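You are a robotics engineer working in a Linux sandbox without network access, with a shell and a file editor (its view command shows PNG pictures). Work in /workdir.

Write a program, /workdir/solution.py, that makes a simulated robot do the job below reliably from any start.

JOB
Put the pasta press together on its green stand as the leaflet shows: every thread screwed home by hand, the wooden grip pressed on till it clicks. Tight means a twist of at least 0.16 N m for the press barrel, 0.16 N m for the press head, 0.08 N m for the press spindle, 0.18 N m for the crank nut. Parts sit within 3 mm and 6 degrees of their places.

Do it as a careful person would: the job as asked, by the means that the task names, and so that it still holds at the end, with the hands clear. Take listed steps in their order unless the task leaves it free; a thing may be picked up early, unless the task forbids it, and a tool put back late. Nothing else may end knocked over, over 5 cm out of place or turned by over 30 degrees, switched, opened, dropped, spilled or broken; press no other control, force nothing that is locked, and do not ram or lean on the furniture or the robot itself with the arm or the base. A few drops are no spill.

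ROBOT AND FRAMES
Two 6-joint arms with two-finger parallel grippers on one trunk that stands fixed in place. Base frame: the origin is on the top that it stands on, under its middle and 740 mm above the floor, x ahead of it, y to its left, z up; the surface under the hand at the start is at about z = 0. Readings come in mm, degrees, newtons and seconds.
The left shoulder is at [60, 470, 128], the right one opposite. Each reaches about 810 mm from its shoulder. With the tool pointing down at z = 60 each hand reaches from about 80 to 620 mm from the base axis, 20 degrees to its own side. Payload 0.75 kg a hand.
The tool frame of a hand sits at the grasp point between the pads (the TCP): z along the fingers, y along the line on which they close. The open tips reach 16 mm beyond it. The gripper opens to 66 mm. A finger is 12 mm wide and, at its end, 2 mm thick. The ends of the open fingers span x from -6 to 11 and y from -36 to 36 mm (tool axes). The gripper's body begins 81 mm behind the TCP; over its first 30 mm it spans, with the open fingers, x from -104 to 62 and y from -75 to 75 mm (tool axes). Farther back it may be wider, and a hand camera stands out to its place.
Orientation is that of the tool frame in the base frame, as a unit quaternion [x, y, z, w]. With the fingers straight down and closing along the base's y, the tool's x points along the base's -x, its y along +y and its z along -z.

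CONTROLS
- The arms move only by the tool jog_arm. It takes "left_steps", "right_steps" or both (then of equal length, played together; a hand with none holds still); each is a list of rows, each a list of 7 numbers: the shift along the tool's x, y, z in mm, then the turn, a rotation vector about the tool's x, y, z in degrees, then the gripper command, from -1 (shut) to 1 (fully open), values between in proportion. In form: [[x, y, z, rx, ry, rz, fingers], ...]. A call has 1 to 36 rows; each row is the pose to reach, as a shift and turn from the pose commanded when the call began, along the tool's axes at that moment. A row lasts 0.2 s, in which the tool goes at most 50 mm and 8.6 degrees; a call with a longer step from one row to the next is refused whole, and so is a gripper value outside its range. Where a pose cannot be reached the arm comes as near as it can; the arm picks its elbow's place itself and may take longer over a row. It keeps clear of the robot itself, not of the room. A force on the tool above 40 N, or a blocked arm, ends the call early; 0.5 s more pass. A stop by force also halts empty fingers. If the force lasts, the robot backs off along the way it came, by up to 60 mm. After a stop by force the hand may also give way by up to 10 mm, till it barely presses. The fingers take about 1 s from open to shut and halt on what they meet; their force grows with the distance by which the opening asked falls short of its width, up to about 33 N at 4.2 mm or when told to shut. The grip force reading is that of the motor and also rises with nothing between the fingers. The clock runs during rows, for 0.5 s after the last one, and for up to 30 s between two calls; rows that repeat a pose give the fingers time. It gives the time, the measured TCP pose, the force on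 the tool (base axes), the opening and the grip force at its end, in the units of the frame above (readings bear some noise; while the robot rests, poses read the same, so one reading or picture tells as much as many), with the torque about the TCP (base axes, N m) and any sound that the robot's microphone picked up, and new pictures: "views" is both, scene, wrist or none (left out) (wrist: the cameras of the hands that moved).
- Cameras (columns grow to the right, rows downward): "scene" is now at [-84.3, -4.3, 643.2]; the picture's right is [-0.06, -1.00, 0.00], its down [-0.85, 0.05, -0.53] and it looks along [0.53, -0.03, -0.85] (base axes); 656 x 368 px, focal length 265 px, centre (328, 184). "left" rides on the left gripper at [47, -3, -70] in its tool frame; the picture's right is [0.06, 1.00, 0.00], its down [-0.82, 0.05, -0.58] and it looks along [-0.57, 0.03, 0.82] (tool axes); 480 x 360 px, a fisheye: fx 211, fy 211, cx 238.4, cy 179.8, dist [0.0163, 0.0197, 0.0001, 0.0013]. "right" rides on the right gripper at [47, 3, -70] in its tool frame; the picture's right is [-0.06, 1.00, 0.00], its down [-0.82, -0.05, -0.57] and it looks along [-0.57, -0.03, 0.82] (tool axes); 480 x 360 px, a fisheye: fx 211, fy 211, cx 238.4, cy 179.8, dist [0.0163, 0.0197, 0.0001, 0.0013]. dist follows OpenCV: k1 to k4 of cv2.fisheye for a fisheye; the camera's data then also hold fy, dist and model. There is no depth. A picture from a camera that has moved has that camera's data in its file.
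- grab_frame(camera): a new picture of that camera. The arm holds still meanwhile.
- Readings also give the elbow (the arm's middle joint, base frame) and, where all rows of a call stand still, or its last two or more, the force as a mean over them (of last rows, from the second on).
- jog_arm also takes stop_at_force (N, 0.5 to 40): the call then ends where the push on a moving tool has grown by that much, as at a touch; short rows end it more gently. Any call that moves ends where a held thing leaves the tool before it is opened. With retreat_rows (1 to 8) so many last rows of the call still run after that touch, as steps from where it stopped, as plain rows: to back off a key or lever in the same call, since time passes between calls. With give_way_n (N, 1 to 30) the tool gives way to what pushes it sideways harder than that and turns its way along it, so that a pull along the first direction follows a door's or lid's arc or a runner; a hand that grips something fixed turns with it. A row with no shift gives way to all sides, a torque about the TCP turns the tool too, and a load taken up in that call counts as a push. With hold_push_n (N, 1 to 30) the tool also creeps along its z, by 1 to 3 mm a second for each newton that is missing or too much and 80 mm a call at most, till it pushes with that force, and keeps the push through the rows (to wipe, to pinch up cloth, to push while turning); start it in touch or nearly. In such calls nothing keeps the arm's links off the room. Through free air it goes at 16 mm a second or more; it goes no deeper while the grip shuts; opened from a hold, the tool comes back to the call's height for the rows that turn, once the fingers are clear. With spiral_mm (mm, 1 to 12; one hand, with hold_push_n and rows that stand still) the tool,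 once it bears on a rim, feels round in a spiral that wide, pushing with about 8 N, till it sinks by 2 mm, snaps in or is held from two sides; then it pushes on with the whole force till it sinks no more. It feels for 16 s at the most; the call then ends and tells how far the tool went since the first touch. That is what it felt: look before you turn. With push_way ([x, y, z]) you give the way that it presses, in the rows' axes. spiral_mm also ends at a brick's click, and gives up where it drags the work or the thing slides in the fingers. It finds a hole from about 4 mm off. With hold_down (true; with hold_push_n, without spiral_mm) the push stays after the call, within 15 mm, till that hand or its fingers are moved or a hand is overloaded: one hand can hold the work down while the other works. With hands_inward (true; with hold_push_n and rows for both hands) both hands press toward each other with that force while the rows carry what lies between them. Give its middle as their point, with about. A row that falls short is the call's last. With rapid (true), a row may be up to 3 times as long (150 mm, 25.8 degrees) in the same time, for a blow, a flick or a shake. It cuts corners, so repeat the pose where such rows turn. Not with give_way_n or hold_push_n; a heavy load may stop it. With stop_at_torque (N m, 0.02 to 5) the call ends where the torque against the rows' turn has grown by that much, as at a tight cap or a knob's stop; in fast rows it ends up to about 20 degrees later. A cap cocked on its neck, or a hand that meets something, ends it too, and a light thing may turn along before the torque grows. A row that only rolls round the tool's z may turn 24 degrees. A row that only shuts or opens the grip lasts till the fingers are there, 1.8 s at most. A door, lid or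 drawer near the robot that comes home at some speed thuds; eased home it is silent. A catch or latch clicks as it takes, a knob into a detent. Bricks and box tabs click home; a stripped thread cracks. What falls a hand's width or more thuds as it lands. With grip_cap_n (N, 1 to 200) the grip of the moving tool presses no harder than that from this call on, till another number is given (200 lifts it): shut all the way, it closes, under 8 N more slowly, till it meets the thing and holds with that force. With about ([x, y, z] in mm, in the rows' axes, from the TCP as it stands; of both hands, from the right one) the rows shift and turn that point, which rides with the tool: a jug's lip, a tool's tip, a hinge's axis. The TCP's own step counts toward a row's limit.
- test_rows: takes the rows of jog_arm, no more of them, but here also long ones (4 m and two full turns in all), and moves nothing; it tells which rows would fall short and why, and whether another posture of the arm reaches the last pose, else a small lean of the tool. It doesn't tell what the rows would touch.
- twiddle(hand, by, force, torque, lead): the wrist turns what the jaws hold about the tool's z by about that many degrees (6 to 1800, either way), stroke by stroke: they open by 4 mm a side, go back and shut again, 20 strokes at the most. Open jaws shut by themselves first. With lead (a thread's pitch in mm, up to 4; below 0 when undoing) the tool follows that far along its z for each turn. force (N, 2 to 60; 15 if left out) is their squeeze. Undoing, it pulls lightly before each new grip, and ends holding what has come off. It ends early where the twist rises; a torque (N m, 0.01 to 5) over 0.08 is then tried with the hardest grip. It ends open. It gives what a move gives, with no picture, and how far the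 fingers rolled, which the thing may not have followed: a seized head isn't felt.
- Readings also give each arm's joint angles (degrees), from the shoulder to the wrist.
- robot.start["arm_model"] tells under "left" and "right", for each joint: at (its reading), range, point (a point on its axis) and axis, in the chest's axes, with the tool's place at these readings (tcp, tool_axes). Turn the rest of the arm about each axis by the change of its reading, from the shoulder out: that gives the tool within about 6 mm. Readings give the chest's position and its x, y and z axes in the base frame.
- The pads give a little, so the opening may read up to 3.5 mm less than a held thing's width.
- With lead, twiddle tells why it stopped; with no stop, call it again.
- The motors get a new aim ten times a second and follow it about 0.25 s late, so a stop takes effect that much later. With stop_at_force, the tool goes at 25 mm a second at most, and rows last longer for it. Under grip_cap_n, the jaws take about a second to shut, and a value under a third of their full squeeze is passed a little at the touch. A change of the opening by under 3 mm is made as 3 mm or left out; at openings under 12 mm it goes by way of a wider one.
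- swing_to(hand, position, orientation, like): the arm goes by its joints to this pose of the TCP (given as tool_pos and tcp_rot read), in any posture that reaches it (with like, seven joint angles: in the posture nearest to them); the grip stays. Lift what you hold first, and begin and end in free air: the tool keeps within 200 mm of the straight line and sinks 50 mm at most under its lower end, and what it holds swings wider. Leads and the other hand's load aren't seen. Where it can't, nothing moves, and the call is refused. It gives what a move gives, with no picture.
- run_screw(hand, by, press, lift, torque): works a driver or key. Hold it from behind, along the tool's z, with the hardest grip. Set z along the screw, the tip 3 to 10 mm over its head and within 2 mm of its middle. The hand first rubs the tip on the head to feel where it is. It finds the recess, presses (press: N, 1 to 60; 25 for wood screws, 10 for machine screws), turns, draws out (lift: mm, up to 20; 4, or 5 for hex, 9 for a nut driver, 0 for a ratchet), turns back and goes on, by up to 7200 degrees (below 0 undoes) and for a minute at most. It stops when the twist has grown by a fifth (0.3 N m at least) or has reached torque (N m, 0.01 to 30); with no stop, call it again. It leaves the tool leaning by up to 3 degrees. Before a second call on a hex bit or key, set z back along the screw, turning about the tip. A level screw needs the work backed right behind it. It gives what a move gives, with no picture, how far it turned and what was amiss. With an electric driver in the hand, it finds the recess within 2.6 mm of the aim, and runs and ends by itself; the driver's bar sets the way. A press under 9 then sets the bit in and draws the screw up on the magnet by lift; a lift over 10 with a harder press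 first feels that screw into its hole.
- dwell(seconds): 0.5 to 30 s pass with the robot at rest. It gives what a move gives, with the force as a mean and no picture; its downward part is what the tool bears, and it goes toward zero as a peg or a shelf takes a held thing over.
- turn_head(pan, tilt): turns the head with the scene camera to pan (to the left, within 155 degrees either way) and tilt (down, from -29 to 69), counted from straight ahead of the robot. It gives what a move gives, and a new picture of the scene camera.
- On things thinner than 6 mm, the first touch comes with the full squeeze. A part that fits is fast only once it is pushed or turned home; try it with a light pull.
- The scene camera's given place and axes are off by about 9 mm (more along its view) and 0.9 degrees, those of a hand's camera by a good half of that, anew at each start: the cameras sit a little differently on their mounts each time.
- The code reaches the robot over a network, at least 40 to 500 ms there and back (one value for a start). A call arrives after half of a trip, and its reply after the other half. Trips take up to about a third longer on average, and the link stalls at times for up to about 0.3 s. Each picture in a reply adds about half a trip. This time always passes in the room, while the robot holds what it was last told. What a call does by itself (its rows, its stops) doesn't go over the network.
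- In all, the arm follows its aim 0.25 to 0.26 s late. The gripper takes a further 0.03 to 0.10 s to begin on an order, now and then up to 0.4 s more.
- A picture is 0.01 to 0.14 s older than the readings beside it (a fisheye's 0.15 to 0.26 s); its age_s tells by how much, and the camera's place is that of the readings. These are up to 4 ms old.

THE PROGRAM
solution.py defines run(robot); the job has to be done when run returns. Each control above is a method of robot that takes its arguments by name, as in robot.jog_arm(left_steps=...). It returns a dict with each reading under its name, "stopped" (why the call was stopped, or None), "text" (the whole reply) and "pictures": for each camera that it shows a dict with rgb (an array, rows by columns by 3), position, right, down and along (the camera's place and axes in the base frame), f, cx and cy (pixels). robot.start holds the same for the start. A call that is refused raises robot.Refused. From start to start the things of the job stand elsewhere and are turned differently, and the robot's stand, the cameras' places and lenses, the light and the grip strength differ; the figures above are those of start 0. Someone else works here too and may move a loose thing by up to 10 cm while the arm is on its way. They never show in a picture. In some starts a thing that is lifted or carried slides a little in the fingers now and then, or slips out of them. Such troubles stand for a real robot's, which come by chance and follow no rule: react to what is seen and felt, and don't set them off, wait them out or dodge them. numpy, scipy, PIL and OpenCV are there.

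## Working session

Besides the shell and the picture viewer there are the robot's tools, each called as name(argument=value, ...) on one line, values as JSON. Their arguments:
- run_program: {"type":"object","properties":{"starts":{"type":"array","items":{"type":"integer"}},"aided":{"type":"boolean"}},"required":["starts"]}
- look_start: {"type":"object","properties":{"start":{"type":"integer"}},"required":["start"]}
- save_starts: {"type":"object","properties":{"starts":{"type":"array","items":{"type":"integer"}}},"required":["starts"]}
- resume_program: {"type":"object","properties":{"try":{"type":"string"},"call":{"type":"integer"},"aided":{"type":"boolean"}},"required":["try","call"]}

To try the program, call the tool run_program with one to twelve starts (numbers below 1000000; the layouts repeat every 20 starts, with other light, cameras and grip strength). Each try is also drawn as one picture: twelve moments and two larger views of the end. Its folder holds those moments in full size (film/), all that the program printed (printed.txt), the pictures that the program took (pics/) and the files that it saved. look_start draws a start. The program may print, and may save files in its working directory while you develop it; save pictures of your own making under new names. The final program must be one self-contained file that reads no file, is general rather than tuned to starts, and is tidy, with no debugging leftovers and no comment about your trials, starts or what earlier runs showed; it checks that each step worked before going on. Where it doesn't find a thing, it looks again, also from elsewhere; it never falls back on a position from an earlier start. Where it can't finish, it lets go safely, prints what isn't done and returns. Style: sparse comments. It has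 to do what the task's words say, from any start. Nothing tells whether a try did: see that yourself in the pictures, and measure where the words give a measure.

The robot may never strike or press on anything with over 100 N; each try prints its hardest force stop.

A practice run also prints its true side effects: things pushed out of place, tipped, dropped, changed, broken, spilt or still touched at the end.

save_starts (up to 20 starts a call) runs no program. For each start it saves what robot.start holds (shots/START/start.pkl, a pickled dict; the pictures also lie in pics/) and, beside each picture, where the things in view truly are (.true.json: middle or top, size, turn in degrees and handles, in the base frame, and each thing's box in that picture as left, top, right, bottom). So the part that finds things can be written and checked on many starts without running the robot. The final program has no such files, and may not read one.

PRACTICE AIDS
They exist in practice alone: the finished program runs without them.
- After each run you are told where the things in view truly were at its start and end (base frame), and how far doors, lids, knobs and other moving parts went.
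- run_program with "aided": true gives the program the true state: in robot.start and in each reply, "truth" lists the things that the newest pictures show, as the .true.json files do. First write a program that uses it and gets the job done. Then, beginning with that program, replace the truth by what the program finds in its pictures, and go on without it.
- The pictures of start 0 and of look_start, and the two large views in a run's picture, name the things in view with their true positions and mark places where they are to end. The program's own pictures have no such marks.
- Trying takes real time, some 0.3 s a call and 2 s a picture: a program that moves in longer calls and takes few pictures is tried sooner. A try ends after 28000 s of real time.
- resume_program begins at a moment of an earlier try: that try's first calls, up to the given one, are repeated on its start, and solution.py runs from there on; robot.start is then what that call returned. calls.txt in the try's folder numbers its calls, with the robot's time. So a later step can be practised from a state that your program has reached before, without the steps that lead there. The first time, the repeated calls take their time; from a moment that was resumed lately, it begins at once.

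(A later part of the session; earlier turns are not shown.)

```bash
cd /workdir/dev; cat m3*.py
```

```text
from m2_shapes import *


# ---------------------------------------------------------------- pictures

def sample(image, uv):
    flat = np.asarray(uv, np.float32).reshape(len(uv), -1, 2)
    found = cv2.remap(image, flat[..., 0], flat[..., 1], cv2.INTER_LINEAR, borderMode=cv2.BORDER_REPLICATE)
    return found.reshape(*uv.shape[:-1], -1)


class View:
    """A picture of a hand's camera, placed by the arm's calibration."""

    def __init__(self, arm, picture):
        self.arm, self.rgb, self.q, self.gap = arm, picture['rgb'], arm.read_joints, arm.gap
        self.focal = np.array([picture['f'], picture['fy']])
        self.centre = np.array([picture['cx'], picture['cy']])
        self.bend = np.array([*picture['dist'][::-1], 1.0])
        self.fingers = fingers(round(self.gap))
        r, g, b = np.moveaxis(self.rgb.astype(np.float32) / 130, 2, 0)
        self.features = np.dstack([(r + g + b) / 3, 1.6 * (r - g), 0.8 * (r + g) - 1.6 * b])
        self.place()
        self.load = [(SHAPES[arm.held], self.tool @ inv(arm.grasp))] if arm.held else []
        self.masks = colours(self)

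    def place(self):
        self.tool = self.arm.links.forward(self.q + self.arm.errors[:6])
        self.pose = self.tool @ nudged(self.arm.mount, self.arm.errors[6:12])
        self.eye = self.pose[:3, 3]

    def project(self, X):
        v = (np.asarray(X, float) - self.eye) @ self.pose[:3, :3]
        r = np.maximum(np.hypot(v[..., 0], v[..., 1]), 1e-9)
        angle = np.arctan2(r, v[..., 2])
        return v[..., :2] * (angle * np.polyval(self.bend, angle ** 2) / r)[..., None] * self.focal + self.centre

    def rays(self, uv):
        m = (np.asarray(uv, float) - self.centre) / self.focal
        angle = r = np.maximum(np.hypot(m[..., 0], m[..., 1]), 1e-9)
        for _ in range(8):
            angle = r / np.polyval(self.bend, angle ** 2)
        return np.concatenate([m * (np.sin(angle) / r)[..., None], np.cos(angle)[..., None]], -1) @ self.pose[:3, :3].T

    def point_at(self, uv, z):
        rays = self.rays(uv)
        return self.eye + rays * (z - self.eye[2]) / np.minimum(rays[..., 2:], -1e-3)

    def inside(self, uv):
        corner = np.array(self.rgb.shape[1::-1])
        return ((uv > 3) & (uv < corner - 4)).all(-1) & (np.linalg.norm(uv - self.centre, axis=-1) < 222)

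    def depth(self, rays, bodies):
        """How far each ray runs before it meets one of the (shape, pose) bodies."""
        depth = np.full(len(rays), np.inf)
        for shape, T in bodies:
            to = carry(T, shape.middle) - self.eye
            near = rays @ to > np.sqrt(to @ to - shape.size ** 2) if to @ to > shape.size ** 2 else depth > 0
            if near.any():
                depth[near] = np.minimum(depth[near], shape.enter(carry(inv(T), self.eye), rays[near] @ T[:3, :3]))
        return depth

    def free(self, bodies, above=-1e6):
        """A mask of the pixels that show neither the fingers, nor their load, nor these bodies.
        The robot's own bodies count only above the given height."""
        height, width = self.rgb.shape[:2]
        grid = np.dstack(np.meshgrid(np.arange(1.5, width, 4), np.arange(1.5, height, 4)))
        uv = grid.reshape(-1, 2)
        rays, level = self.rays(uv), np.linalg.norm(self.point_at(uv, above) - self.eye, axis=1)
        free = self.inside(uv)
        for shape, T in [*bodies, *self.load, (self.fingers, self.tool)]:
            free &= self.depth(rays, [(shape, T)]) >= (level if shape.margin else np.inf)
        return cv2.resize(free.reshape(grid.shape[:2]).astype(np.float32), (width, height))

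    def step(self, shape, T, spacing=3.2):
        return spacing * np.linalg.norm(carry(T, shape.middle) - self.eye) / self.focal[0]

    def contour(self, shape, T, others, spacing=3.2):
        """The edges that this view shows of a body: points, pixels moved per mm, pixels, normals, silhouette."""
        X, along, out, outer = shape.outline(carry(inv(T), self.eye), self.step(shape, T, spacing))
        X, along, out = carry(T, X), along @ T[:3, :3].T, out @ T[:3, :3].T
        uv, far = self.project(X), np.linalg.norm(X - self.eye, axis=1)
        keep = self.inside(uv)
        for side in (-1, 1):
            keep &= self.depth(unit(X + side * out * far[:, None] / 130 - self.eye), others) > far - 1 + 3 * (side > 0)
        normal = unit(self.project(X + 0.1 * along) - uv)[:, ::-1] * [1, -1]
        gain = ((self.project(X + 0.1 * out) - uv) * normal).sum(1)[:, None] * 10
        return X[keep], (out * np.abs(gain))[keep], uv[keep], (normal * np.sign(gain))[keep], outer[keep]

    def edges(self, uv, normal, reach):
        """Offsets and weights of the edges found along each normal."""
        s = np.arange(-reach - 1, reach + 1.01, 0.5)
        across = (normal[:, ::-1] * [1, -1])[:, None, None] * np.array([-1.3, 0, 1.3])[:, None]
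        f = sample(self.features, uv[:, None, None] + s[:, None, None] * normal[:, None, None] + across).mean(2)
        slope = np.linalg.norm(f[:, 3:-1] - f[:, 1:-3], axis=2)
        a, b, c = slope[:, :-2], slope[:, 1:-1], slope[:, 2:]
        offset = s[3:-3] + 0.25 * np.clip((c - a) / np.maximum(2 * b - a - c, 1e-6), -1, 1)
        weight = b ** 3 / (b ** 2 + 0.05 ** 2) / np.maximum(slope.max(1, keepdims=True), 1e-6)
        return offset, weight * ((b >= a) & (b > c))


def spread(shift, turn, axes=np.eye(3), about=(0, 0, 0)):
    """Columns of twists that say how far a pose may be off: mm along the axes, degrees about them through a point."""
    basis = np.zeros((6, 6))
    basis[:3, :3], basis[3:, 3:] = axes * shift, axes * turn * DEG
    basis[:3, 3:] = np.cross(about, basis[3:, 3:].T).T
    return basis


class Fit:
    """A body's pose, fitted to the edges in a view or a list of views, from a guess with a given spread."""

    def __init__(self, views, shape, guess, basis, others=(), reach=6, hidden=True):
        self.views = views if isinstance(views, list) else [views]
        self.view, self.camera, self.shape, self.pose = self.views[0], self.views[0].pose, shape, guess
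        self.hiding = {view: list(others) + [(view.fingers, view.tool)] * hidden for view in self.views}
        self.score, self.count, self.covariance, self.surprise = 0.0, 0, basis @ basis.T, np.inf
        x = np.zeros(basis.shape[1])
        for span in [r for r in (24, 12, 6) if r <= reach] + [3, 3]:
            found = [(X, gain, *view.edges(uv, normal, span))
                     for view, (X, gain, uv, normal, _) in self.contours() if len(X) >= 8]
            if not found:
                return
            X, gain, offset, weight = map(np.concatenate, zip(*found))
            J = np.hstack([gain, np.cross(X - self.pose[:3, 3], gain)]) @ basis
            step = np.zeros(len(x))
            for width in span * np.array([0.55, 0.42, 0.33, 0.27]):
                p = weight * np.exp(-0.5 * ((offset - (J @ step)[:, None]) / width) ** 2)
                total = p.sum(1)
                trust = total / (total + 0.08) / width ** 2 / 3
                H = (J.T * trust) @ J + np.eye(len(x))
                step = np.linalg.solve(H, (J.T * trust) @ ((p * offset).sum(1) / np.maximum(total, 1e-9)) - x)
            x += step
            self.pose = nudged(guess, basis @ x)
        self.score, self.count = np.minimum(total * 1.5, 1).mean(), len(X)
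        self.covariance, self.surprise = basis @ np.linalg.solve(H, basis.T), np.linalg.norm(x)

    def contours(self):
        return [(view, view.contour(self.shape, self.pose, self.hiding[view])) for view in self.views]


def fuse(fits):
    """The mean pose of several fits, each trusted where it is sure."""
    floor = spread(0.5, 0.2)
    weights = [np.linalg.inv(fit.covariance + floor @ floor) for fit in fits]
    pull = sum(w @ between(fits[0].pose, fit.pose) for w, fit in zip(weights, fits))
    return nudged(fits[0].pose, np.linalg.solve(sum(weights), pull))


# ---------------------------------------------------------------- finding things

# Each loose thing's colour, and the ways it comes to rest, as pitch or (pitch, roll): the usual one first.
LOOSE = {
    'die': ('copper', [(0,), (90,)]),
    'barrel': ('brass', [(94,), (0,), (180,)]),
    'piston': ('blue', [(0,), (90,)]),
    'head': ('brass', [(0,), (90,), (134,), (180,)]),
    'spindle': ('steel', [(90,)]),
    'crank': ('red', [(0,), (6, 90), (6, -90), (-14, 180)]),
    'nut': ('brass', [(0,), (90,)]),
    'grip': ('brown', [(83.6,), (0,), (180,)]),
    'holder': ('wood', [(0,)]),
}


def over_table(X):
    return (np.abs(X[..., :2] - [320, 0]) < [400, 600]).all(-1)


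def colours(view):
    """Masks of the colours of the job's things, judged against the table's colour."""
    f = np.log(cv2.GaussianBlur(view.rgb, (0, 0), 0.7).astype(np.float32) + 6)
    light, red, blue = f.mean(2), f[..., 0] - f[..., 1], f[..., 2] - f[..., 1]
    grid = np.dstack(np.meshgrid(np.arange(0, f.shape[1], 6), np.arange(0, f.shape[0], 6))).reshape(-1, 2)
    ground = view.inside(grid) & over_table(view.point_at(grid, 0))
    u, v = grid[ground if ground.sum() > 200 else view.inside(grid)].T
    table = light[v, u] >= np.percentile(light[v, u], 70)
    light, red, blue = (c - np.median(c[v[table], u[table]]) for c in (light, red, blue))
    slope = [cv2.Sobel(light, cv2.CV_32F, *order, scale=1 / 8) for order in ((1, 0), (0, 1))]
    shine = cv2.morphologyEx(light, cv2.MORPH_TOPHAT, cv2.getStructuringElement(cv2.MORPH_ELLIPSE, (9, 9)))
    glint = (np.hypot(*[s - cv2.medianBlur(s, 5) for s in slope]) / 0.057 + shine / 0.34) ** 2
    coppery = (red > 0.33) & (red > -0.6 * blue) | (red > 0.12) & (view.rgb[..., 0] > 244)
    plain = (np.abs(red) < 0.2) & (blue > -0.25)
    return {
        'brass': (blue < -0.36) & (red > 0.0) & (red < -0.6 * blue) & (light > -1.9),
        'copper': coppery & (blue < -0.15) & (red < -2.2 * blue) & (light > -1.3),
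        'red': (red > 0.45) & (red > -2.5 * blue),
        'blue': (blue > 0.25) & (red < -0.15) & (light > -1.7),
        'brown': (red > 0.15) & (red < 0.7) & (blue < 0.03) & (red > -1.0 * blue) & (light < -0.5),
        'wood': (red > 0.07) & (red < 0.35) & (blue < -0.08) & (blue > -0.42) & (light > -1.1),
        'green': (red < -0.12) & (blue < 0.12) & (light < -0.4),
        'steel': glint / (glint + 1) * plain,
    }


def patches(mask, least=12):
    """Pixel coordinates of each patch in a mask."""
    mask = cv2.morphologyEx(mask.astype(np.uint8), cv2.MORPH_OPEN, np.ones((3, 3)))
    count, labels, stats, _ = cv2.connectedComponentsWithStats(cv2.morphologyEx(mask, cv2.MORPH_CLOSE, np.ones((3, 3))))
    return [np.argwhere(labels == i)[:, ::-1] for i in range(1, count) if stats[i, cv2.CC_STAT_AREA] >= least]


def share(view, colour, uv):
    """The share of these pixels that show a colour."""
    uv = uv[view.inside(uv)]
    return sample(view.masks[colour].astype(np.float32), uv).mean() if len(uv) else 0.0


def spot_stand(view):
    """The best fit of the stand round a brass ring on green, in a view that may be off by degrees."""
    fits = []
    for patch in patches(view.masks['brass'], 30):
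        ring = view.point_at(patch, 90)
        centre = (ring.min(0) + ring.max(0)) / 2
        if not 38 < np.ptp(ring, axis=0).max() < 80 or not over_table(centre):
            continue
        if share(view, 'green', view.project(circle(*centre[:2], 34, 82, 8)[0])) < 0.45:
            continue
        for yaw in np.array([0, 15, -15, 30, -30, 45, -45, 60, -60, 75, -75, 90]) * DEG:
            fits.append(Fit(view, SHAPES['stand'], frame(centre * [1, 1, 0], rz(yaw)), spread(10, (4, 4, 6)), reach=12))
            if fits[-1].score > 0.7:
                break
    return max(fits, key=lambda fit: fit.score * min(1, fit.count / 150), default=None)


def spot_leaflet(views, others):
    """The leaflet's pose: a search for its pale face before a darker ground, then a fit of its edges."""
    grid = np.stack(np.meshgrid(np.arange(380, 660, 12.0), np.arange(-330, 331, 12.0), np.arange(-20, 21, 5) * DEG), -1)
    grid = grid.reshape(-1, 3)
    edge = [(y, 1.0, 0, 1) for y in np.linspace(-190, 190, 7)]
    edge += [(210 * side, t, side, 0) for side in (-1, 1) for t in (0.5, 0.7, 0.9)]
    votes = np.zeros(len(grid))
    for view in views:
        grey = np.log(cv2.GaussianBlur(view.features[..., 0], (0, 0), 1.5) + 0.05)
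        free = view.free(others)
        shades = []
        for out in (-9, 9):
            x, y, z = np.transpose([(135 * (t + up * out / 297), y + side * out, 265 * (t + up * out / 297))
                                    for y, t, side, up in edge])
            c, s = np.cos(grid[:, 2:]), np.sin(grid[:, 2:])
            uv = view.project(np.stack([grid[:, :1] + c * x - s * y, grid[:, 1:2] + s * x + c * y, z + 0 * c], -1))
            shades.append(np.where(sample(free, uv)[..., 0] > 0.99, sample(grey, uv)[..., 0], np.nan))
        votes += np.nansum(np.clip(shades[0] - shades[1], 0, 0.5) - 0.2, axis=1)
    x, y, yaw = grid[np.argmax(votes)]
    pose = frame((x, y, 0), rz(yaw))
    for reach in (12, 6):
        fits = [Fit(view, SHAPES['leaflet'], pose, spread((8, 8, 0.5), (0.2, 0.5, 3)), others, reach) for view in views]
        fits = [fit for fit in fits if fit.score > 0.6]
        if sum(fit.count for fit in fits) < 150:
            return None
        pose = fuse(fits)
    return pose


def likeness(name, fit):
    """How well a fit's edges and colours match a thing, and how much of the thing is in view."""
    colour, contrasts, counts, whole = LOOSE[name][0], [], [], 0
    for view, (_, _, uv, normal, outer) in fit.contours():
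        whole += len(fit.shape.outline(carry(inv(fit.pose), view.eye), view.step(fit.shape, fit.pose))[0])
        uv, normal = uv[outer], normal[outer]
        contrasts.append(share(view, colour, uv - 2.5 * normal) - share(view, colour, uv + 3 * normal))
        counts.append(len(uv))
    if sum(counts) < 6:
        return 0.0, 0.0
    return fit.score * np.clip(0.4 + np.average(contrasts, weights=counts), 0, 1), fit.count / whole


def blots(view, name, free, height, least=0.9):
    """Where patches of a thing's colour and size meet a level, each as points."""
    for patch in patches(view.masks[LOOSE[name][0]] & (free > 0.5)):
        ground = view.point_at(patch, height)
        far = np.linalg.norm(ground.mean(0) - view.eye)
        width = np.linalg.norm(np.ptp(patch, axis=0)) * far / view.focal[0]
        if over_table(ground.mean(0)) and far < 560 and least < width / SHAPES[name].size < 3.2:
            yield ground


def spot(view, name, others, free):
    """Fits of a thing, resting the usual way, at the patches of its colour, with their likeness."""
    shape, rest, found = SHAPES[name], at_rest(name, *LOOSE[name][1][0]), []
    for ground in blots(view, name, free, 6 if name == 'crank' else carry(rest, shape.middle)[2]):
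        centre, long = ground.mean(0), np.linalg.eigh(np.cov(ground[:, :2].T))[1][:, 1]
        for yaw in np.arctan2(long[1], long[0]) + np.array([0, np.pi] if rest[2, 2] < 1 or name == 'crank' else [0]):
            guess = frame(centre * [1, 1, 0], rz(yaw)) @ rest
            fit = Fit(view, shape, guess, spread((6, 6, 0.7), (0.2, 0.2, 10), about=centre - guess[:3, 3]), others,
                      reach=12 if np.linalg.norm(centre - view.eye) < 260 else 6)
            like, part = likeness(name, fit)
            found.append((like * min(1, part + 0.25), fit))
    return found


def spot_anyhow(views, name, others, place, slope):
    """The likeness and pose of a thing that lies in any way on a place, from close views.
    The slope tells how far aside its middle is for each mm of its height."""
    shape, found = SHAPES[name], [(0.0, None)]
    for way in LOOSE[name][1] + [(25,)] * (name in ('die', 'head', 'nut')):
        rest, plain = at_rest(name, *way), name != 'crank' and way[0] % 180 == 0
        for yaw in np.arange(0, 1 if plain else 360, 20 if shape.size > 40 else 30) * DEG:
            guess = frame(place + slope * carry(rest, shape.middle)[2], rz(yaw)) @ rest
            for slack in (1, 0.5):
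                basis = spread(slack * np.array([7, 7, 2]), slack * np.array([7, 7, 12]), about=guess[:3, :3] @ shape.middle)
                fit = Fit(views, shape, guess, basis, others, reach=12 * slack)
                like, part = likeness(name, fit)
                lowest = carry(fit.pose, shape.cloud)[:, 2].min() - place[2]
                afloat = np.interp(lowest, (-8, -3, 4, 20), (0, 1, 1, 0.8))
                found.append((like * min(1, part + 0.5) * afloat, fit.pose))
                if like < 0.4:
                    break
                guess = fit.pose
    return max(found, key=lambda result: result[0])


def spot_spindle(views, others, floor, centre, half, yaws, cell=2.0):
    """The spindle mirrors the table, so it is found by its glints, in a map drawn from all views.
    Print has glints too, but not its outline."""
    def correlate(image, template):
        return cv2.matchTemplate(image.astype(np.float32), template.astype(np.float32), cv2.TM_CCORR)

    xs, ys = (middle + np.arange(-side - 52, side + 52.1, cell) for middle, side in zip(centre, half))
    ground = np.dstack(np.meshgrid(xs, ys, 12.5))
    ground[..., 2] += floor(ground)
    chart, weights = 0, 0.01
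    for view in views:
        uv, far = view.project(ground), np.linalg.norm(ground - view.eye, axis=2)
        free = sample(cv2.erode(view.free(others, 22), np.ones((7, 7))), uv)[..., 0] * view.inside(uv)
        weight = free * (250 * (view.eye[2] - 12.5) / far ** 2) ** 4
        glints = cv2.GaussianBlur(view.masks['steel'], (0, 0), 0.8 * view.focal[0] / far.min())
        chart, weights = chart + weight * sample(glints, uv)[..., 0], weights + weight
    chart = chart / weights
    x, y = np.meshgrid(*[np.arange(-52, 52.1, cell)] * 2)
    poses, matches, found = [frame(R=rz(yaw) @ ry(np.pi / 2)) @ frame((0, 0, -42)) for yaw in yaws], [], [(0.0, frame())]
    for pose in poses:
        local = carry(inv(pose), np.stack([x, y, 0 * x], -1).reshape(-1, 3))
        gap = SHAPES['spindle'].distance(local)
        look = np.interp(gap, [-2, 2, 7], [1, 0.25, 0]) * np.interp(local[:, 2], [38, 42, 70, 74], [1, 0.7, 0.7, 0.5])
        look, near = look.reshape(x.shape), gap.reshape(x.shape) < 14
        look = (look - look[near].mean()) * near
        power = np.maximum(correlate(chart ** 2, near) - correlate(chart, near) ** 2 / near.sum(), 0)
        matches.append(correlate(chart, look / np.linalg.norm(look)) / np.sqrt(power + 0.06 ** 2 * near.sum()))
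    best, turn = np.max(matches, axis=0), np.argmax(matches, axis=0)
    while best.max() > max(0.45, *(like for like, _ in found)):
        j, i = np.unravel_index(best.argmax(), best.shape)
        pose = shifted(poses[turn[j, i]], (xs[i] + 52, ys[j] + 52, 12.5))
        pose = shifted(pose, floor(carry(pose, (0, 0, 50))) * UP)
        outline = Fit(views, SHAPES['spindle'], pose, spread((2, 2, 0.8), (0.3, 0.3, 3), about=42 * pose[:3, 2]), others)
        found.append((best[j, i] * min(1, outline.score / 0.55), pose))
        cv2.circle(best, (int(i), int(j)), int(30 / cell), 0, -1)
    return max(found, key=lambda result: result[0])


def square_yaw(sightings):
    """The turn of the spindle's square, from the sharpness of its edges in several (view, spindle's place)."""
    yaws, shifts = np.arange(0, 90, 1.5) * DEG, np.dstack(np.meshgrid(*[np.arange(-1.5, 1.6, 0.5)] * 2)).reshape(-1, 1, 2)
    votes = np.zeros(len(yaws))
    for view, place in sightings:
        for i, yaw in enumerate(yaws):
            _, _, uv, normal, _ = view.contour(SQUARE, frame(place, rz(yaw)), [(view.fingers, view.tool)], 1.3)
            sides = [sample(view.features, uv + shifts + side * normal)[..., 0] for side in (-0.7, 0.7)]
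            votes[i] += np.sqrt(np.abs(sides[0] - sides[1])).mean(1).max()
    peak = np.maximum(votes - np.percentile(votes, 75), 0)
    return np.angle(peak @ np.exp(4j * yaws)) / 4


# ---------------------------------------------------------------- calibration

# Likely sizes of an arm's errors: joint offsets, the camera mount's shift and turn, the base's shift.
ERROR_SIZE = np.r_[np.array([0.8, 0.5, 0.5, 2.5, 2.5, 2.5]) * DEG, 5, 5, 5, np.full(3, 0.5 * DEG), 8, 6, 1.5]


def calibrate(arms, stand, stand_fits, tip_fits):
    """Solves for each arm's errors, and returns the stand's pose."""
    def sighting(fit, shift, turn):
        noise = spread(shift, turn, about=fit.camera[:3, 3] - fit.pose[:3, 3])
        weight = np.linalg.inv(np.linalg.cholesky(fit.covariance + noise @ noise.T))
        return fit.view, fit.camera, fit.pose, weight

    def unpack(x):
        errors = {arm: x[3 + 15 * i:18 + 15 * i] * ERROR_SIZE for i, arm in enumerate(arms)}
        return errors, nudged(stand, np.array([x[0] * 30, x[1] * 30, 0, 0, 0, x[2] * 0.1]))

    def misfit(x):
        errors, place = unpack(x)
        mounts = {arm: inv(nudged(arm.mount, errors[arm][6:12])) for arm in arms}
        out = [x]
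        for view, camera, seen, weight in stands:
            tool = Linkage(view.arm.hand, errors[view.arm][12:]).forward(view.q + errors[view.arm][:6])
            out.append(weight @ between(seen, camera @ mounts[view.arm] @ inv(tool) @ place))
        for view, camera, seen, weight in tips:
            out.append(weight @ between(seen, camera @ mounts[view.arm]))
        return np.concatenate(out)

    stands, tips = [sighting(fit, 0.4, 0.09) for fit in stand_fits], [sighting(fit, 0.2, 0.1) for fit in tip_fits]
    start = np.concatenate([np.zeros(3)] + [arm.errors / ERROR_SIZE for arm in arms])
    errors, place = unpack(least_squares(misfit, start, loss='soft_l1', f_scale=2, max_nfev=12).x)
    for arm in arms:
        arm.correct(errors[arm])
    return place
```

```bash
cd /workdir/dev; cat m5*.py
```

```text
from m4_motion import *


# ---------------------------------------------------------------- looking round

ALL_ROUND = np.arange(0, 360, 6) * DEG


class Cell:
    """The two arms and what they know of the room."""

    def __init__(self, robot):
        self.robot, self.room = robot, Room()
        self.arms = [Arm(robot, self.room, hand) for hand in SIDE]
        self.views, self.misled = [], []
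        self.arms[0].other, self.arms[1].other = self.arms[::-1]

    def park(self, arm):
        side = SIDE[arm.hand]
        arm.travel(frame((280, 435 * side, 250), pointing(-9 * DEG * side, 10 * DEG)))
        arm.parked = True

    def use(self, arm):
        """Clears the other arm away, unless it holds something."""
        if not arm.other.parked and not arm.other.held:
            self.park(arm.other)

    def look_at(self, arm, X, distance, elevation, swing=0, past=()):
        """A view with X in the free part of the picture, from about this side and past these bodies, or None."""
        to = X - shoulder(arm.hand)
        for lower, extra in () if arm.held else product((0, 12, -12, 25), (0, -20, 20, -45, 45, -80, 80)):
            azimuth, down = np.arctan2(to[1], to[0]) + (swing + extra) * DEG, min(elevation - lower, 90) * DEG
            R = pointing(azimuth, 77 * DEG - down)
            eye = X - distance * rz(azimuth) @ [np.cos(down), 0, -np.sin(down)]
            T = frame(eye - R @ arm.mount[:3, 3], R)
            q = arm.links.inverse(T)
            if leeway(q) < 0 or any(shape.distance(carry(inv(at), np.linspace(X, eye, 20)[2:])).min() < 3 for shape, at in past):
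                continue
            if arm.clearance([q], arm.cloud(OPEN), arm.other.bodies() if arm.other.held else ()) > 30:
                self.use(arm)
                if arm.route(T, OPEN):
                    with suppress(Trouble):
                        arm.travel(T, opening=OPEN, look=True)
                        return arm.view
                    arm.draw_back()
                    break
        return None

    def overview(self, arm, lane):
        self.use(arm)
        for x, lean in ((390, 22), (290, 3), (190, -10)):
            T = frame((x, lane * SIDE[arm.hand], 250), pointing(0, lean * DEG))
            q = arm.links.inverse(T)
            if leeway(q) > 0 and arm.clearance([q], arm.cloud()) > 10:
                arm.travel(T, opening=OPEN, look=True)
                self.views.append(arm.view)

    def find_stand(self):
        for lane in (200, 90, 310):
            first = len(self.views)
            for arm in self.arms:
                self.overview(arm, lane)
            fits = [fit for fit in map(spot_stand, self.views[first:]) if fit and fit.score > 0.6 and fit.count > 60]
            if fits:
                return fits
        raise Trouble('the green stand is nowhere to be seen')

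    def survey(self):
        """Finds the stand, and calibrates both arms on it and on their own fingertips."""
        poses = self.room.poses
        poses['leaflet'] = frame((440, 0, 0))
        fits = self.find_stand()
        tips = [Fit(view, fingertips(view.gap), view.tool, spread(5, 0.7), reach=24, hidden=False) for view in self.views]
        tips = [fit for fit in tips if fit.score > 0.8]
        best = max(fits, key=lambda fit: fit.score * fit.count).pose
        poses['stand'] = frame(best[:3, 3] * [1, 1, 0], rz(wrap(yaw_of(best), np.pi)))
        fits = [fit for fit in fits if np.linalg.norm(between(fit.pose, best)[:2]) < 70]
        for fit in fits:
            fit.pose = fit.pose @ frame(R=rz(np.pi * round((yaw_of(fit.pose) - yaw_of(poses['stand'])) / np.pi)))
        for arm in self.arms[::-1]:
            for distance, elevation, swing in ((300, 65, 0), (240, 75, 70), (200, 45, 45), (230, 35, 0), (200, 50, -45),
                                               (240, 75, -80), (190, 65, -10)):
                poses['stand'] = self.recalibrate(fits, tips)
                view = self.look_at(arm, poses['stand'][:3, 3] + 35 * UP, distance, elevation, swing)
                if view:
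                    self.views.append(view)
                    fit = Fit(view, SHAPES['stand'], poses['stand'], spread(8, 3), reach=12)
                    fit = fit if fit.score > 0.7 else spot_stand(view)
                    if fit and fit.score > 0.7 and abs(between(fit.pose, poses['stand'])[5]) < 0.3:
                        fits.append(fit)
        poses['stand'] = self.recalibrate(fits, tips)
        fits = [Fit(view, SHAPES['stand'], poses['stand'], spread(4, 1)) for view in self.views]
        fits = [fit for fit in fits if fit.score > 0.7 and fit.count > 40]
        if any(sum(fit.view.arm is arm for fit in fits) < 3 for arm in self.arms):
            raise Trouble('the cameras cannot be calibrated on the stand')
        poses['stand'] = self.recalibrate(fits, tips)
        self.room.low[:2], self.room.high[:2] = poses['stand'][:2, 3] + [(-1000, -695), (380, 695)]
        leaflet = spot_leaflet(self.views[:8], self.room.bodies(['leaflet']))
        if leaflet is not None:
            poses['leaflet'] = leaflet
        self.locate(list(LOOSE), self.views)

    def recalibrate(self, fits, tips):
        stand = calibrate(self.arms, self.room.poses['stand'], fits, tips)
        for view in self.views:
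            view.place()
        return stand

    def confirm(self, name, pose, views, slack=1.0):
        """The likeness of a thing at about this pose over the views that show the place, and its fitted pose."""
        shape, others, good, marks = SHAPES[name], self.room.bodies([name]), [], []
        middle = carry(pose, shape.middle)
        if name == 'spindle':
            yaw = np.arctan2(pose[1, 2], pose[0, 2])
            return spot_spindle(views, self.room.cover([name]), self.room.floor, middle[:2], (5 * slack,) * 2,
                                yaw + np.linspace(-5, 5, 7) * slack * DEG, 1.0)
        basis = spread((2 * slack, 2 * slack, 0.8), (0.3, 0.3, 3 * slack), about=middle - pose[:3, 3])
        for view in views:
            far = np.linalg.norm(middle - view.eye)
            if far < 480 and view.inside(view.project(middle)):
                fit = Fit(view, shape, pose, basis, others, reach=12 if far < 100 * slack else 6)
                like, part = likeness(name, fit)
                if part > 0.4:
                    marks.append((like, (part / far) ** 2))
                    good += [fit] * int(like > 0.45)
        return (np.average([m[0] for m in marks], weights=[m[1] for m in marks]) if marks else None,
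                fuse(good) if good else pose)

    def locate(self, names, views, least=0.66):
        """Enters those of the things into the room that the views show in a place not yet taken."""
        poses, others = self.room.poses, self.room.bodies()
        frees = [view.free(others) for view in views]
        for name in sorted(names, key=lambda name: (name == 'spindle', -SHAPES[name].size)):
            if name == 'spindle':
                score, pose = spot_spindle(views, self.room.bodies(), self.room.floor, (280, 0), (330, 520), ALL_ROUND)
                if score > least:
                    poses[name] = pose
                continue
            found = [c for view, free in zip(views, frees) for c in spot(view, name, others, free)]
            tried = []
            for like, fit in sorted(found, key=lambda c: -c[0]):
                ends = carry(fit.pose, [(0, 0, 0), 2 * fit.shape.middle])
                fresh = all(np.abs(ends - earlier).max() > 12 for _, _, earlier in tried)
                near = name not in poses or np.linalg.norm((fit.pose - poses[name])[:3, 3]) < 140
                if like > 0.45 and len(tried) < 4 and fresh and near and self.room.clearance(ends.mean(0)[None], table=False) > 0:
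                    score, pose = self.confirm(name, fit.pose, views)
                    tried.append((score or 0, pose, ends))
            score, pose, _ = max(tried, key=lambda t: t[0], default=(0, None, None))
            if score > least:
                poses[name] = pose

    def view_of(self, X, distance, elevation, swing):
        """An unhindered view of a place by the nearer hand or else the other, or None."""
        arms = sorted(self.arms, key=lambda arm: -SIDE[arm.hand] * X[1])
        past = [(shape, T) for shape, T in self.room.bodies() if shape.distance(carry(inv(T), X[None]))[0] > 0]
        return next(filter(None, (self.look_at(arm, X, distance, elevation, swing, past) for arm in arms)), None)

    def examine(self, name, place):
        """Looks closely at a place, and enters a thing into the room if it lies there, in whatever way."""
        room, views = self.room, []
        for elevation, swing in ((85, 0), (55, 50), (55, -50), (45, 0)):
            view = len(views) < 3 and self.view_of(place + 14 * UP, 190, elevation, swing)
            if view and all(np.linalg.norm(view.eye - other.eye) > 30 for other in views):
                views.append(view)
        if not views:
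            return False
        if name == 'spindle':
            like, pose = spot_spindle(views, room.cover(), room.floor, place[:2], (25, 25), ALL_ROUND, 1.5)
        else:
            view, slope = max(views, key=lambda view: unit(view.eye - place)[2]), np.zeros(3)
            centres = [ground.mean(0) for ground in blots(view, name, view.free(room.cover()), place[2] + 16, 0.6)]
            centre = min(centres, key=lambda centre: np.linalg.norm(centre - place), default=np.inf)
            if np.linalg.norm(centre - place) < 55:
                slope = (view.eye - centre) / (view.eye - centre)[2] - UP
                level = room.floor(centre) if place[2] < 40 else place[2]
                place = centre + (slope + UP) * (level - centre[2])
            like, pose = spot_anyhow(views, name, room.bodies(), place, slope)
        if like > 0.62:
            room.poses[name] = pose
        return like > 0.62

    def hints(self, name, view, cover):
        """Places in a view where a thing may be."""
        if name == 'spindle':
            score, pose = spot_spindle([view], cover, self.room.floor, view.eye[:2], (260, 260), ALL_ROUND)
            centres = [carry(pose, SHAPES[name].middle)] * int(score > 0.55)
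        else:
            centres = [ground.mean(0) for ground in blots(view, name, cv2.erode(view.free(cover), np.ones((5, 5))), 16, 0.6)]
        return [np.r_[X[:2], self.room.floor(X)] for X in centres]

    def search(self, name):
        """Looks the table over for a thing, outward from where it was last seen. What has misled twice comes last."""
        room = self.room
        examined = [X for X in self.misled if sum(np.linalg.norm(X - other) < 30 for other in self.misled) > 1]
        near = room.last_seen.get(name, room.poses['stand'][:3, 3]) * [1, 1, 0]
        grid = np.array([(x, y, 22.0) for x in range(-30, 671, 50) for y in range(-500, 551, 50)])
        for distance, swing in ((270, 0), (200, 60)):
            todo = np.array([room.clearance(X[None], ['holder'], table=False) > 5 for X in grid])
            while todo.any():
                index = np.argmin(np.linalg.norm(grid - near, axis=1) + 1e6 * ~todo)
                view, todo[index] = self.view_of(grid[index], distance, 82, swing), False
                if view is None:
                    continue
                self.locate([other for other in LOOSE if other not in room.poses and other != name], [view])
                for place in sorted(self.hints(name, view, room.cover()), key=lambda X: np.linalg.norm(X - near))[:3]:
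                    if all(np.linalg.norm(place - other) > 25 for other in examined):
                        examined.append(place)
                        if self.examine(name, place):
                            return
                free = cv2.erode(view.free(room.cover()), np.ones((25, 25)))
                seen = sample(free, view.project(grid)[:, None])[:, 0, 0] > 0.9
                todo &= ~seen | (np.linalg.norm(grid - view.eye, axis=1) > 1.35 * distance)
            examined.clear()
        raise DeadEnd(f'the {name} is nowhere to be seen')
```

```bash
cd /workdir/dev; cat m7*.py
```

```text
from m6_handling import *


# ---------------------------------------------------------------- putting the press together

# In the leaflet's order. Heights of each part's foot: where it meets its seat, where it has surely gone in, where the
# hand lets go of it, where it then rests, and at home; and the parts that show where the seat is.
Seat = namedtuple('Seat', 'rim taken low rests home marks')
SEATS = {
    'die': Seat(95.0, 92.4, 90.0, 89.0, 89.0, ['stand']),
    'barrel': Seat(95.5, 93.2, 91.5, 91.5, 83.3, ['stand', 'die']),
    'piston': Seat(187.0, 183.5, 159.0, 105.0, 105.0, ['barrel']),
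    'head': Seat(188.3, 186.6, 185.7, 185.7, 176.7, ['barrel']),
    'spindle': Seat(210.3, 207.7, 206.0, 206.0, 170.0, ['head']),
    'crank': Seat(240.3, 237.1, 235.0, 234.0, 229.0, ['head', 'spindle']),
    'nut': Seat(254.3, 251.2, 248.5, 248.4, 241.0, ['head', 'spindle']),
    'grip': Seat(263.0, 259.8, 250.0, 242.3, 241.2, ['crank']),
}

# Turns from where a thread takes to where it is home, and the twist that counts as tight.
THREADS = {'barrel': (2.5, 0.16), 'head': (3.0, 0.16), 'spindle': (4.5, 0.08), 'nut': (6.0, 0.18)}

# Offsets tried when a part does not find its seat: along the fingers' heading, and across it.
PECKS = [(0, 0), (0, 0), (1.5, 0), (-1.5, 0), (0, 1.3), (0, -1.3), (3, 0), (-3, 0)]
TIP = np.array([8.8, 0.0, 15.9])


class Assembly(Handler):
    def __init__(self, robot):
        super().__init__(robot)
        self.yaw, self.square, self.slack = 0.0, 0.0, 0.0

    def axis(self, name):
        """The point on the table under a part's seat."""
        if name == 'grip':
            return carry(self.room.poses['crank'], (CRANK_THROW, 0, 0)) * [1, 1, 0]
        return self.room.poses['stand'][:3, 3]

    def bearing(self, arm, name):
        to = self.axis(name) - arm.links.base
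        return np.arctan2(to[1], to[0])

    def berth(self, arm, name, grasp, width):
        """The best way to hold a part over its seat in this grasp, as (cost, arm, the part's yaw), or None."""
        seat = SEATS[name]
        if name == 'crank':
            yaws = self.square + np.arange(4) * np.pi / 2
        else:
            yaws = self.bearing(arm, name) - heading(grasp) + np.arange(-45, 46, 15) * DEG
        options = [(0, arm, [frame(self.axis(name) + z * UP, rz(yaw)) @ grasp for z in (seat.low, seat.rim + 30)],
                    min(OPEN, width + 14), yaw) for yaw in yaws]
        return self.cheapest(options, [name, *self.built, 'stand'])

    def seating_cost(self, name):
        known = {}

        def cost(arm, grasp):
            kind = arm, grasp.lean, round(carry(grasp.pose, PAD)[2] / 5)
            if kind not in known:
                known[kind] = self.berth(arm, name, grasp.pose, grasp.width)
            return known[kind][0] if known[kind] else np.inf
        return cost

    def sight_seat(self, view, name, others):
        """How far a view shows a part's seat from where it is believed to be."""
        poses, pull, weight = self.room.poses, np.zeros(3), np.eye(3) * 0.1
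        for mark in SEATS[name].marks:
            fit = Fit(view, SHAPES[mark], poses[mark], spread((1.2, 1.2, 0.6), (0, 0, 0.7 * (mark == 'crank'))),
                      others + self.room.bodies([mark, name]))
            if fit.score > 0.6:
                point = carry(inv(poses[mark]), self.axis(name))
                trust = np.linalg.inv(fit.covariance[:3, :3] + 0.1 * np.eye(3))
                pull, weight = pull + trust @ (carry(fit.pose, point) - self.axis(name)), weight + trust
        return np.linalg.solve(weight, pull)

    def watch(self, arm, name):
        """Brings the other hand to where its camera sees a part's seat from the side. Returns it, or None."""
        swing = np.clip(wrap(heading(arm.tool) + np.pi / 2 - self.bearing(arm.other, name), np.pi) / DEG, -45, 45)
        return self.look_at(arm.other, self.axis(name) + SEATS[name].rim * UP, 160, 22, swing) and arm.other

    def measure(self, arm, watcher, name):
        """Measures the held part against its seat, whose place in the arm's last view it returns."""
        held = self.in_hand(arm)
        own = self.sight_seat(arm.view, name, [(held.shape, held.pose)]) * [1, 1, 0]
        if watcher:
            watcher.look()
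            hand = arm.bodies(load=False)
            bias = self.sight_seat(watcher.view, name, hand + [(held.shape, held.pose)]) - own
            guess = shifted(held.pose, bias)
            basis = spread(np.array([2.5, 0.4, 2.0]), np.array([0.4, 3.0, 0.4]), rz(heading(arm.tool)),
                           about=carry(arm.tool, PAD) - held.pose[:3, 3])
            fit = Fit(watcher.view, held.shape, guess, basis, hand + self.room.bodies([name]), reach=12)
            self.dev = fit, held  # DEV
            if fit.score > 0.6:
                pose = shifted(fit.pose, -bias)
                pose[2, 3] = (pose[2, 3] + held.pose[2, 3]) / 2
                arm.grasp = inv(pose) @ arm.tool
        return self.axis(name) + own

    def sunk(self, arm, watcher, name):
        """Whether the held part's foot has gone into its seat; off the middle it has to be deeper."""
        place = self.measure(arm, watcher, name)
        foot = arm.load[:3, 3] - place
        aside = np.linalg.norm(foot[:2])
        return aside < 3 and foot[2] + 0.7 * max(0, aside - 1.3) < SEATS[name].taken

    def scrub(self, arm, name):
        """Bears on the seat's rim and feels round in widening circles until the part sinks. The crank is rocked too."""
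        T = arm.target
        radii, deeper, rock = ((1.0, 1.7, 2.4), 0.4, 2.5 * DEG) if name == 'crank' else ((1.5, 2.5, 3.3), 3.0, 0)
        for radius in radii:
            T = shifted(T, -deeper * UP)
            arm.play([arm.links.inverse(spun(T, self.axis(name), rock * radius * np.sin(a / 1.5)))
                      + arm.steer(arm.foot, radius * np.array([np.cos(a), np.sin(a)])) for a in np.arange(12) * np.pi / 4])
            if arm.load[2, 3] < SEATS[name].taken - 0.5:
                break
        arm.follow([T], look=True)

    def peck(self, arm, watcher, name, offset):
        """Lowers the held part onto its seat, off by this much. Returns whether it has gone in."""
        def hand(z):
            return frame(place + z * UP, rz(self.yaw)) @ arm.grasp

        seat, place = SEATS[name], self.measure(arm, watcher, name)
        if strain(arm, [hand(seat.rim)]) == np.inf:
            raise Trouble(f'the {name} has turned in the fingers')
        arm.line(hand(seat.rim + 14), 5)
        arm.settle(hand(seat.rim + 13), arm.foot, 2.0, 3.5)
        arm.look()
        place = self.measure(arm, watcher, name) + rz(heading(arm.tool)) @ [*offset, 0]
        arm.settle(hand(arm.load[2, 3]), arm.foot, 1.5, 3.5)
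        arm.lower(hand(seat.rim + 1.5), arm.foot)
        arm.line(shifted(arm.target, (max(seat.low - 2, seat.rim - 6) - arm.load[2, 3]) * UP), 1.5, look=True)
        if self.sunk(arm, watcher, name):
            return True
        self.scrub(arm, name)
        return self.sunk(arm, watcher, name)

    def insert(self, arm, name):
        """Lowers the held part into its seat."""
        seat, berth = SEATS[name], self.berth(arm, name, arm.grasp, arm.width)
        if berth is None:
            raise Trouble(f'the {name} has turned in the fingers')
        self.yaw = berth[2]
        arm.travel(frame(self.axis(name) + (seat.rim + 24) * UP, rz(self.yaw)) @ arm.grasp, look=True)
        watcher = self.watch(arm, name)
        for offset in PECKS:
            if self.peck(arm, watcher, name, offset):
                if seat.low < seat.rim - 8:
                    arm.line(shifted(arm.target, (seat.low - arm.load[2, 3]) * UP), 3)
                return
            arm.line(shifted(arm.tool, 26 * UP), 4, look=True)
        raise Trouble(f'the {name} does not go into its seat')

    def sight_part(self, view, name, heights):
        """The best fit of a part at its seat, from guesses at these heights. The crank droops and has some play."""
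        others, fits = self.room.bodies([name]), []
        plays, loose = (list(product((0, 6, 12), (0, 5, -5))), (0.3, 3, 2)) if name == 'crank' else ([(0, 0)], 0.5)
        for z, (droop, turn) in product(heights, plays):
            guess = frame(self.axis(name) + z * UP, self.room.poses[name][:3, :3] @ rz(turn * DEG) @ ry(droop * DEG))
            fits.append(Fit(view, SHAPES[name], guess, spread((0.6, 0.6, 2), loose, guess[:3, :3]), others))
        return max(fits, key=lambda fit: fit.score)

    def inspect(self, name, heights, view=None):
        """Measures how high a part sits at its seat, from elsewhere if this view does not show it."""
        middle = self.axis(name) + (heights[0] + SHAPES[name].middle[2]) * UP
        for swing in (None, 30, -30):
            view = view if swing is None else self.view_of(middle, 170, 35, swing)
            fit = view and self.sight_part(view, name, heights)
            if fit and fit.score > 0.65 and likeness(name, fit)[0] > (0.33 if name == 'spindle' else 0.52):
                self.room.poses[name] = frame(self.axis(name) + fit.pose[2, 3] * UP, rz(yaw_of(fit.pose)))
                return fit.pose[2, 3]
        self.room.forget(name)
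        raise Trouble(f'the {name} is not on the press')

    def inspect_piston(self, view):
        """Looks for the piston's blue top down in the barrel."""
        mouth = self.axis('piston') + SEATS['piston'].rim * UP
        for swing in (None, 30, -30):
            view = view if swing is None else self.view_of(mouth + 2 * UP, 150, 70, swing)
            if view:
                inner, rim = (view.project(circle(*mouth[:2], radius, mouth[2], 4)[0]) for radius in (5, 21.5))
                red, _, blue = sample(view.rgb, inner).mean(0)
                if blue > 1.15 * red and share(view, 'blue', rim) < 0.15:
                    return
        self.room.poses['piston'][2, 3] = mouth[2]
        self.room.forget('piston')
        raise Trouble('the piston is not down in the barrel')

    def accept(self, name, view=None):
        """Checks that a part has come to rest in its seat."""
        seat = SEATS[name]
        self.room.poses[name] = frame(self.axis(name) + seat.rests * UP, rz(self.yaw))
        if name == 'piston':
            self.inspect_piston(view)
        else:
            self.inspect(name, (seat.rests, seat.rim, seat.home), view)
        self.built.append(name)

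    def place(self, name):
        """Fetches a part and leaves it in its seat. One that was lost over its seat is looked for there first."""
        room, mouth = self.room, self.axis(name) + (SEATS[name].rim - 3) * UP
        seen = room.last_seen.get(name, np.zeros(3))
        if name not in room.poses and np.linalg.norm((seen - mouth - 35 * UP) / [60, 60, 75]) < 1:
            with suppress(Trouble):
                return self.accept(name)
            self.examine(name, mouth)
        if name == 'crank' and not (name in room.poses and room.poses[name][2, 3] > SEATS['head'].home):
            self.find_square()
        arm = self.fetch(name, self.seating_cost(name))
        room.heard = ''
        self.insert(arm, name)
        room.poses[name] = arm.load
        self.let_go(arm, backed(arm.tool, 32))
        self.accept(name, arm.view)

    def gauge(self, name, view=None):
        """Measures how high a part sits on its thread."""
        seat = SEATS[name]
        return self.inspect(name, np.linspace(seat.home, seat.rests, int((seat.rests - seat.home) / 5) + 2), view)

    def strokes(self, name):
        """The best hand for screwing a part, with its lean and the ends of its stroke."""
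        seat, (width, high), options = SEATS[name], HOLDS[name][0], []
        for arm in self.arms:
            for lean, half, off in product((20, 25, 30, 35), (60, 45), (0, 15, -15)):
                first, last = self.bearing(arm, name) + np.array([off + half, off - half]) * DEG
                poses = [hand_at(self.axis(name) + (z + high) * UP, azimuth, lean * DEG)
                         for z in (seat.rests + 5, seat.home) for azimuth in np.linspace(first, last, 5)]
                cost = ((lean - 20) / 20) ** 2 + (60 - half) / 20
                options.append((cost, arm, poses, min(OPEN, width + 12), (lean * DEG, first, last)))
        best = self.cheapest(options, {*self.built, 'stand'} - {'grip'})
        if best is None:
            raise Trouble(f'no hand can turn the {name}')
        return best[1], *best[2]

    def screw(self, name):
        """Screws a part home stroke by stroke, until it resists twice running with more than the twist asked."""
        seat, (turns, twist), (width, high), poses = SEATS[name], THREADS[name], HOLDS[name][0], self.room.poses
        arm, lean, first, last = self.strokes(name)
        axis, lead, wide = self.axis(name), (seat.rests - seat.home) / turns, min(OPEN, width + 12)
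        top = poses[name][2, 3] if poses[name][2, 3] < seat.rests - 2 else seat.rests

        def hand(azimuth, turned):
            return hand_at(axis + (max(top - lead * turned, seat.home) + high) * UP, azimuth, lean)

        def stroke(turned, angle, limit):
            arm.settle(hand(first, turned), PAD, 1.2, 2.0)
            arm.grip(0)
            if abs(arm.gap - width) > 3.5:
                raise Trouble(f'the fingers missed the {name}')
            start = heading(arm.tool)
            arm.follow([hand(first - a, turned + a / (2 * np.pi)) for a in np.linspace(0, angle, int(angle / (7 * DEG)) + 2)[1:]],
                       hold=1, stop_at_torque=limit)
            stop, turned = arm.stopped, turned + wrap(start - heading(arm.tool)) / (2 * np.pi)
            arm.grip(wide)
            if stop and 'torque' not in stop:
                raise Trouble(f'the hand was stopped while it turned the {name}')
            return bool(stop), turned

        self.use(arm)
        middle = (first + last) / 2
        arm.travel(backed(hand(middle, 0), 40), opening=wide)
        arm.line(hand(middle, 0), 6)
        turned, stops = 0.0, 0
        while stops < 2 and turned < turns + 1:
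            self.swing(arm, hand, first, turned)
            resisted, turned = stroke(turned, first - last, twist + 0.03)
            stops = stops + 1 if resisted else 0
        self.swing(arm, hand, first, turned)
        stroke(turned, 30 * DEG, 2.5 * twist)
        arm.line(backed(arm.target, 32), 8, look=True)
        height = self.gauge(name, arm.view)
        if height > seat.rests - 2:
            self.built.remove(name)
        if height > seat.home + 2.2:
            raise Trouble(f'the {name} is not screwed home')

    def swing(self, arm, hand, azimuth, turned):
        now = heading(arm.target)
        arm.follow([hand(now + wrap(azimuth - now) * t, turned)
                    for t in np.linspace(0, 1, int(abs(wrap(azimuth - now)) / (7.5 * DEG)) + 2)])

    def press(self, name, point, azimuths, opening, force, done):
        """Presses down on a point with the fingertips, harder and harder, until done(height, force) or up to a force."""
        options = []
        for arm, lean in product(self.arms, range(10, 56, 5)):
            for azimuth in azimuths(arm):
                R = pointing(azimuth, lean * DEG)
                T = frame(point - R @ TIP, R)
                options.append(((lean / 30) ** 2, arm, [shifted(T, up * UP) for up in (-5, 30)], opening, T))
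        best = self.cheapest(options, [*self.built, 'stand'])
        if best is None:
            raise Trouble(f'no hand can press the {name}')
        _, arm, T = best
        self.use(arm)
        arm.travel(shifted(T, 30 * UP), opening=opening)
        arm.line(shifted(T, 7 * UP), 5)
        arm.settle(shifted(T, 6 * UP), TIP, 0.8, 2.5)
        for depth in range(4, 84, 4):
            arm.line(shifted(T, -depth * UP), 2, hold=2)
            if arm.stopped or arm.force[2] > force or done(carry(arm.tool, TIP)[2], arm.force[2]):
                break
        arm.line(shifted(T, 35 * UP), 6, look=True)
        return arm

    def find_square(self):
        spindle, sightings = self.room.poses['spindle'], []
        for arm in sorted(self.arms, key=lambda arm: arm.parked):
            for swing in (-45, -15, 15, 45):
                view = len(sightings) < 4 and self.look_at(arm, spindle[:3, 3] + 65 * UP, 125, 40, swing)
                fit = view and Fit(view, SHAPES['spindle'], spindle, spread(1, 0.1), self.room.bodies(['spindle']))
                if fit and fit.score > 0.6:
                    sightings.append((view, fit.pose[:3, 3]))
        if len(sightings) < 2:
            raise Trouble("the spindle's square cannot be made out")
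        self.square = square_yaw(sightings)

    def press_crank(self):
        seat, crank = SEATS['crank'], self.room.poses['crank']
        yaw = yaw_of(crank)
        arm = self.press('crank', carry(crank, (-5, 0, 13)), lambda arm: (yaw, yaw + np.pi), 15, 24,
                         lambda height, force: height < seat.home + 13.5 and force > 8)
        height = self.inspect('crank', (seat.home, seat.rests, seat.rim), arm.view)
        if height > seat.taken:
            self.built.remove('crank')
        if height > seat.home + 3:
            raise Trouble('the crank is not down on its square')

    def sight_crank(self):
        """Measures where the mounted crank points, and keeps count of how far it has been turned back."""
        poses = self.room.poses
        crank, others = poses['crank'], self.room.bodies(['crank', 'grip'])
        for swing in (0, 40, -40):
            view = self.view_of(carry(crank, (45, 0, 14)), 170, 50, swing)
            if view:
                fits = [Fit(view, SHAPES['crank'], crank @ frame(R=rz(turn * DEG)), spread(0.8, (0.3, 0.3, 4)), others, 12)
                        for turn in range(-48, 49, 8)]
                fit = max(fits, key=lambda fit: fit.score)
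                if fit.score > 0.65:
                    self.slack = max(0, self.slack + between(crank, fit.pose)[5])
                    poses['crank'] = frame(crank[:3, 3], rz(yaw_of(fit.pose)))
                    if 'grip' in self.built:
                        poses['grip'][:2, 3] = self.axis('grip')[:2]
                    return
        raise Trouble('the crank cannot be made out on the press')

    def keep_tight(self, name='nut'):
        """A crank that has been turned back has slackened the spindle; screwing the nut on draws it tight again."""
        self.sight_crank()
        if self.slack > 2.5 * DEG:
            self.screw(name)
            self.slack = 0.0
            self.sight_crank()

    def press_grip(self):
        def clicked(*_):
            return 'snap' in self.room.heard or 'click' in self.room.heard

        seat, top = SEATS['grip'], carry(self.room.poses['grip'], (0, 0, 52))
        arm = self.press('grip', top, lambda arm: self.bearing(arm, 'grip') + np.array([0, 20, -20]) * DEG, 0, 35, clicked)
        if self.inspect('grip', (seat.home, seat.low), arm.view) > seat.home + 3 or not clicked():
            raise Trouble('the grip has not clicked home')

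    def mount(self, name):
        if name == 'grip':
            self.keep_tight()
        if name not in self.built:
            self.place(name)
        elif name in THREADS:
            self.gauge(name)
        if name in THREADS:
            self.screw(name)
        elif name == 'crank':
            self.press_crank()
        elif name == 'grip':
            self.press_grip()
        self.room.poses[name][2, 3] = SEATS[name].home

    def recover(self, name):
        """Draws the hands back and empties them."""
        for arm in sorted(self.arms, key=lambda arm: bool(arm.held)):
            for _ in range(0 if arm.parked else 3):
                with suppress(Trouble):
                    if not arm.held:
                        arm.grip(min(OPEN, max(arm.opening, arm.gap + 14)))
                    arm.draw_back()
                    if arm.held:
                        self.use(arm)
                        self.put_down(arm)
                    break
        for arm in self.arms:
            if arm.held:
                raise DeadEnd(f'the {arm.held} cannot be put down')
        if name not in self.room.poses:
            self.built = [other for other in self.built if other != name]
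            self.robot.dwell(seconds=4)

    def make_room(self, name):
        """Moves a part away that would be hard to get at beside the finished press."""
        poses = self.room.poses
        if name in poses:
            poses['column'] = poses['stand']
            later = self.best_grasp(name, tidy(name, poses[name]))
            del poses['column']
            if later is None or later[0] > 1.7:
                self.shift(name)

    def persist(self, action, name, tries):
        for attempt in range(tries):
            try:
                return action(name)
            except Trouble:
                self.recover(name)
                if attempt == tries - 1:
                    raise

    def withdraw(self):
        """Parks the hands, after lowering whatever they still hold."""
        for arm in self.arms:
            with suppress(Trouble, self.robot.Refused):
                if arm.held:
                    arm.line(shifted(arm.tool, -carry(arm.tool, arm.cloud())[:, 2].min() * UP), 5, stop_at_force=12)
                    self.let_go(arm, backed(arm.tool, 40))
                self.park(arm)


def run(robot):
    press, todo = Assembly(robot), list(SEATS)
    try:
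        press.survey()
        for name in todo[2:]:
            press.persist(press.make_room, name, 4)
        while todo:
            press.persist(press.mount, todo[0], 7)
            todo.pop(0)
        press.persist(press.keep_tight, 'nut', 3)
        print('The pasta press is put together.')
    except (Trouble, DeadEnd, robot.Refused) as trouble:
        print(f"Stopped: {trouble}. Not done: {', '.join(todo) or 'the last check that the spindle is tight'}.")
    press.withdraw()
```

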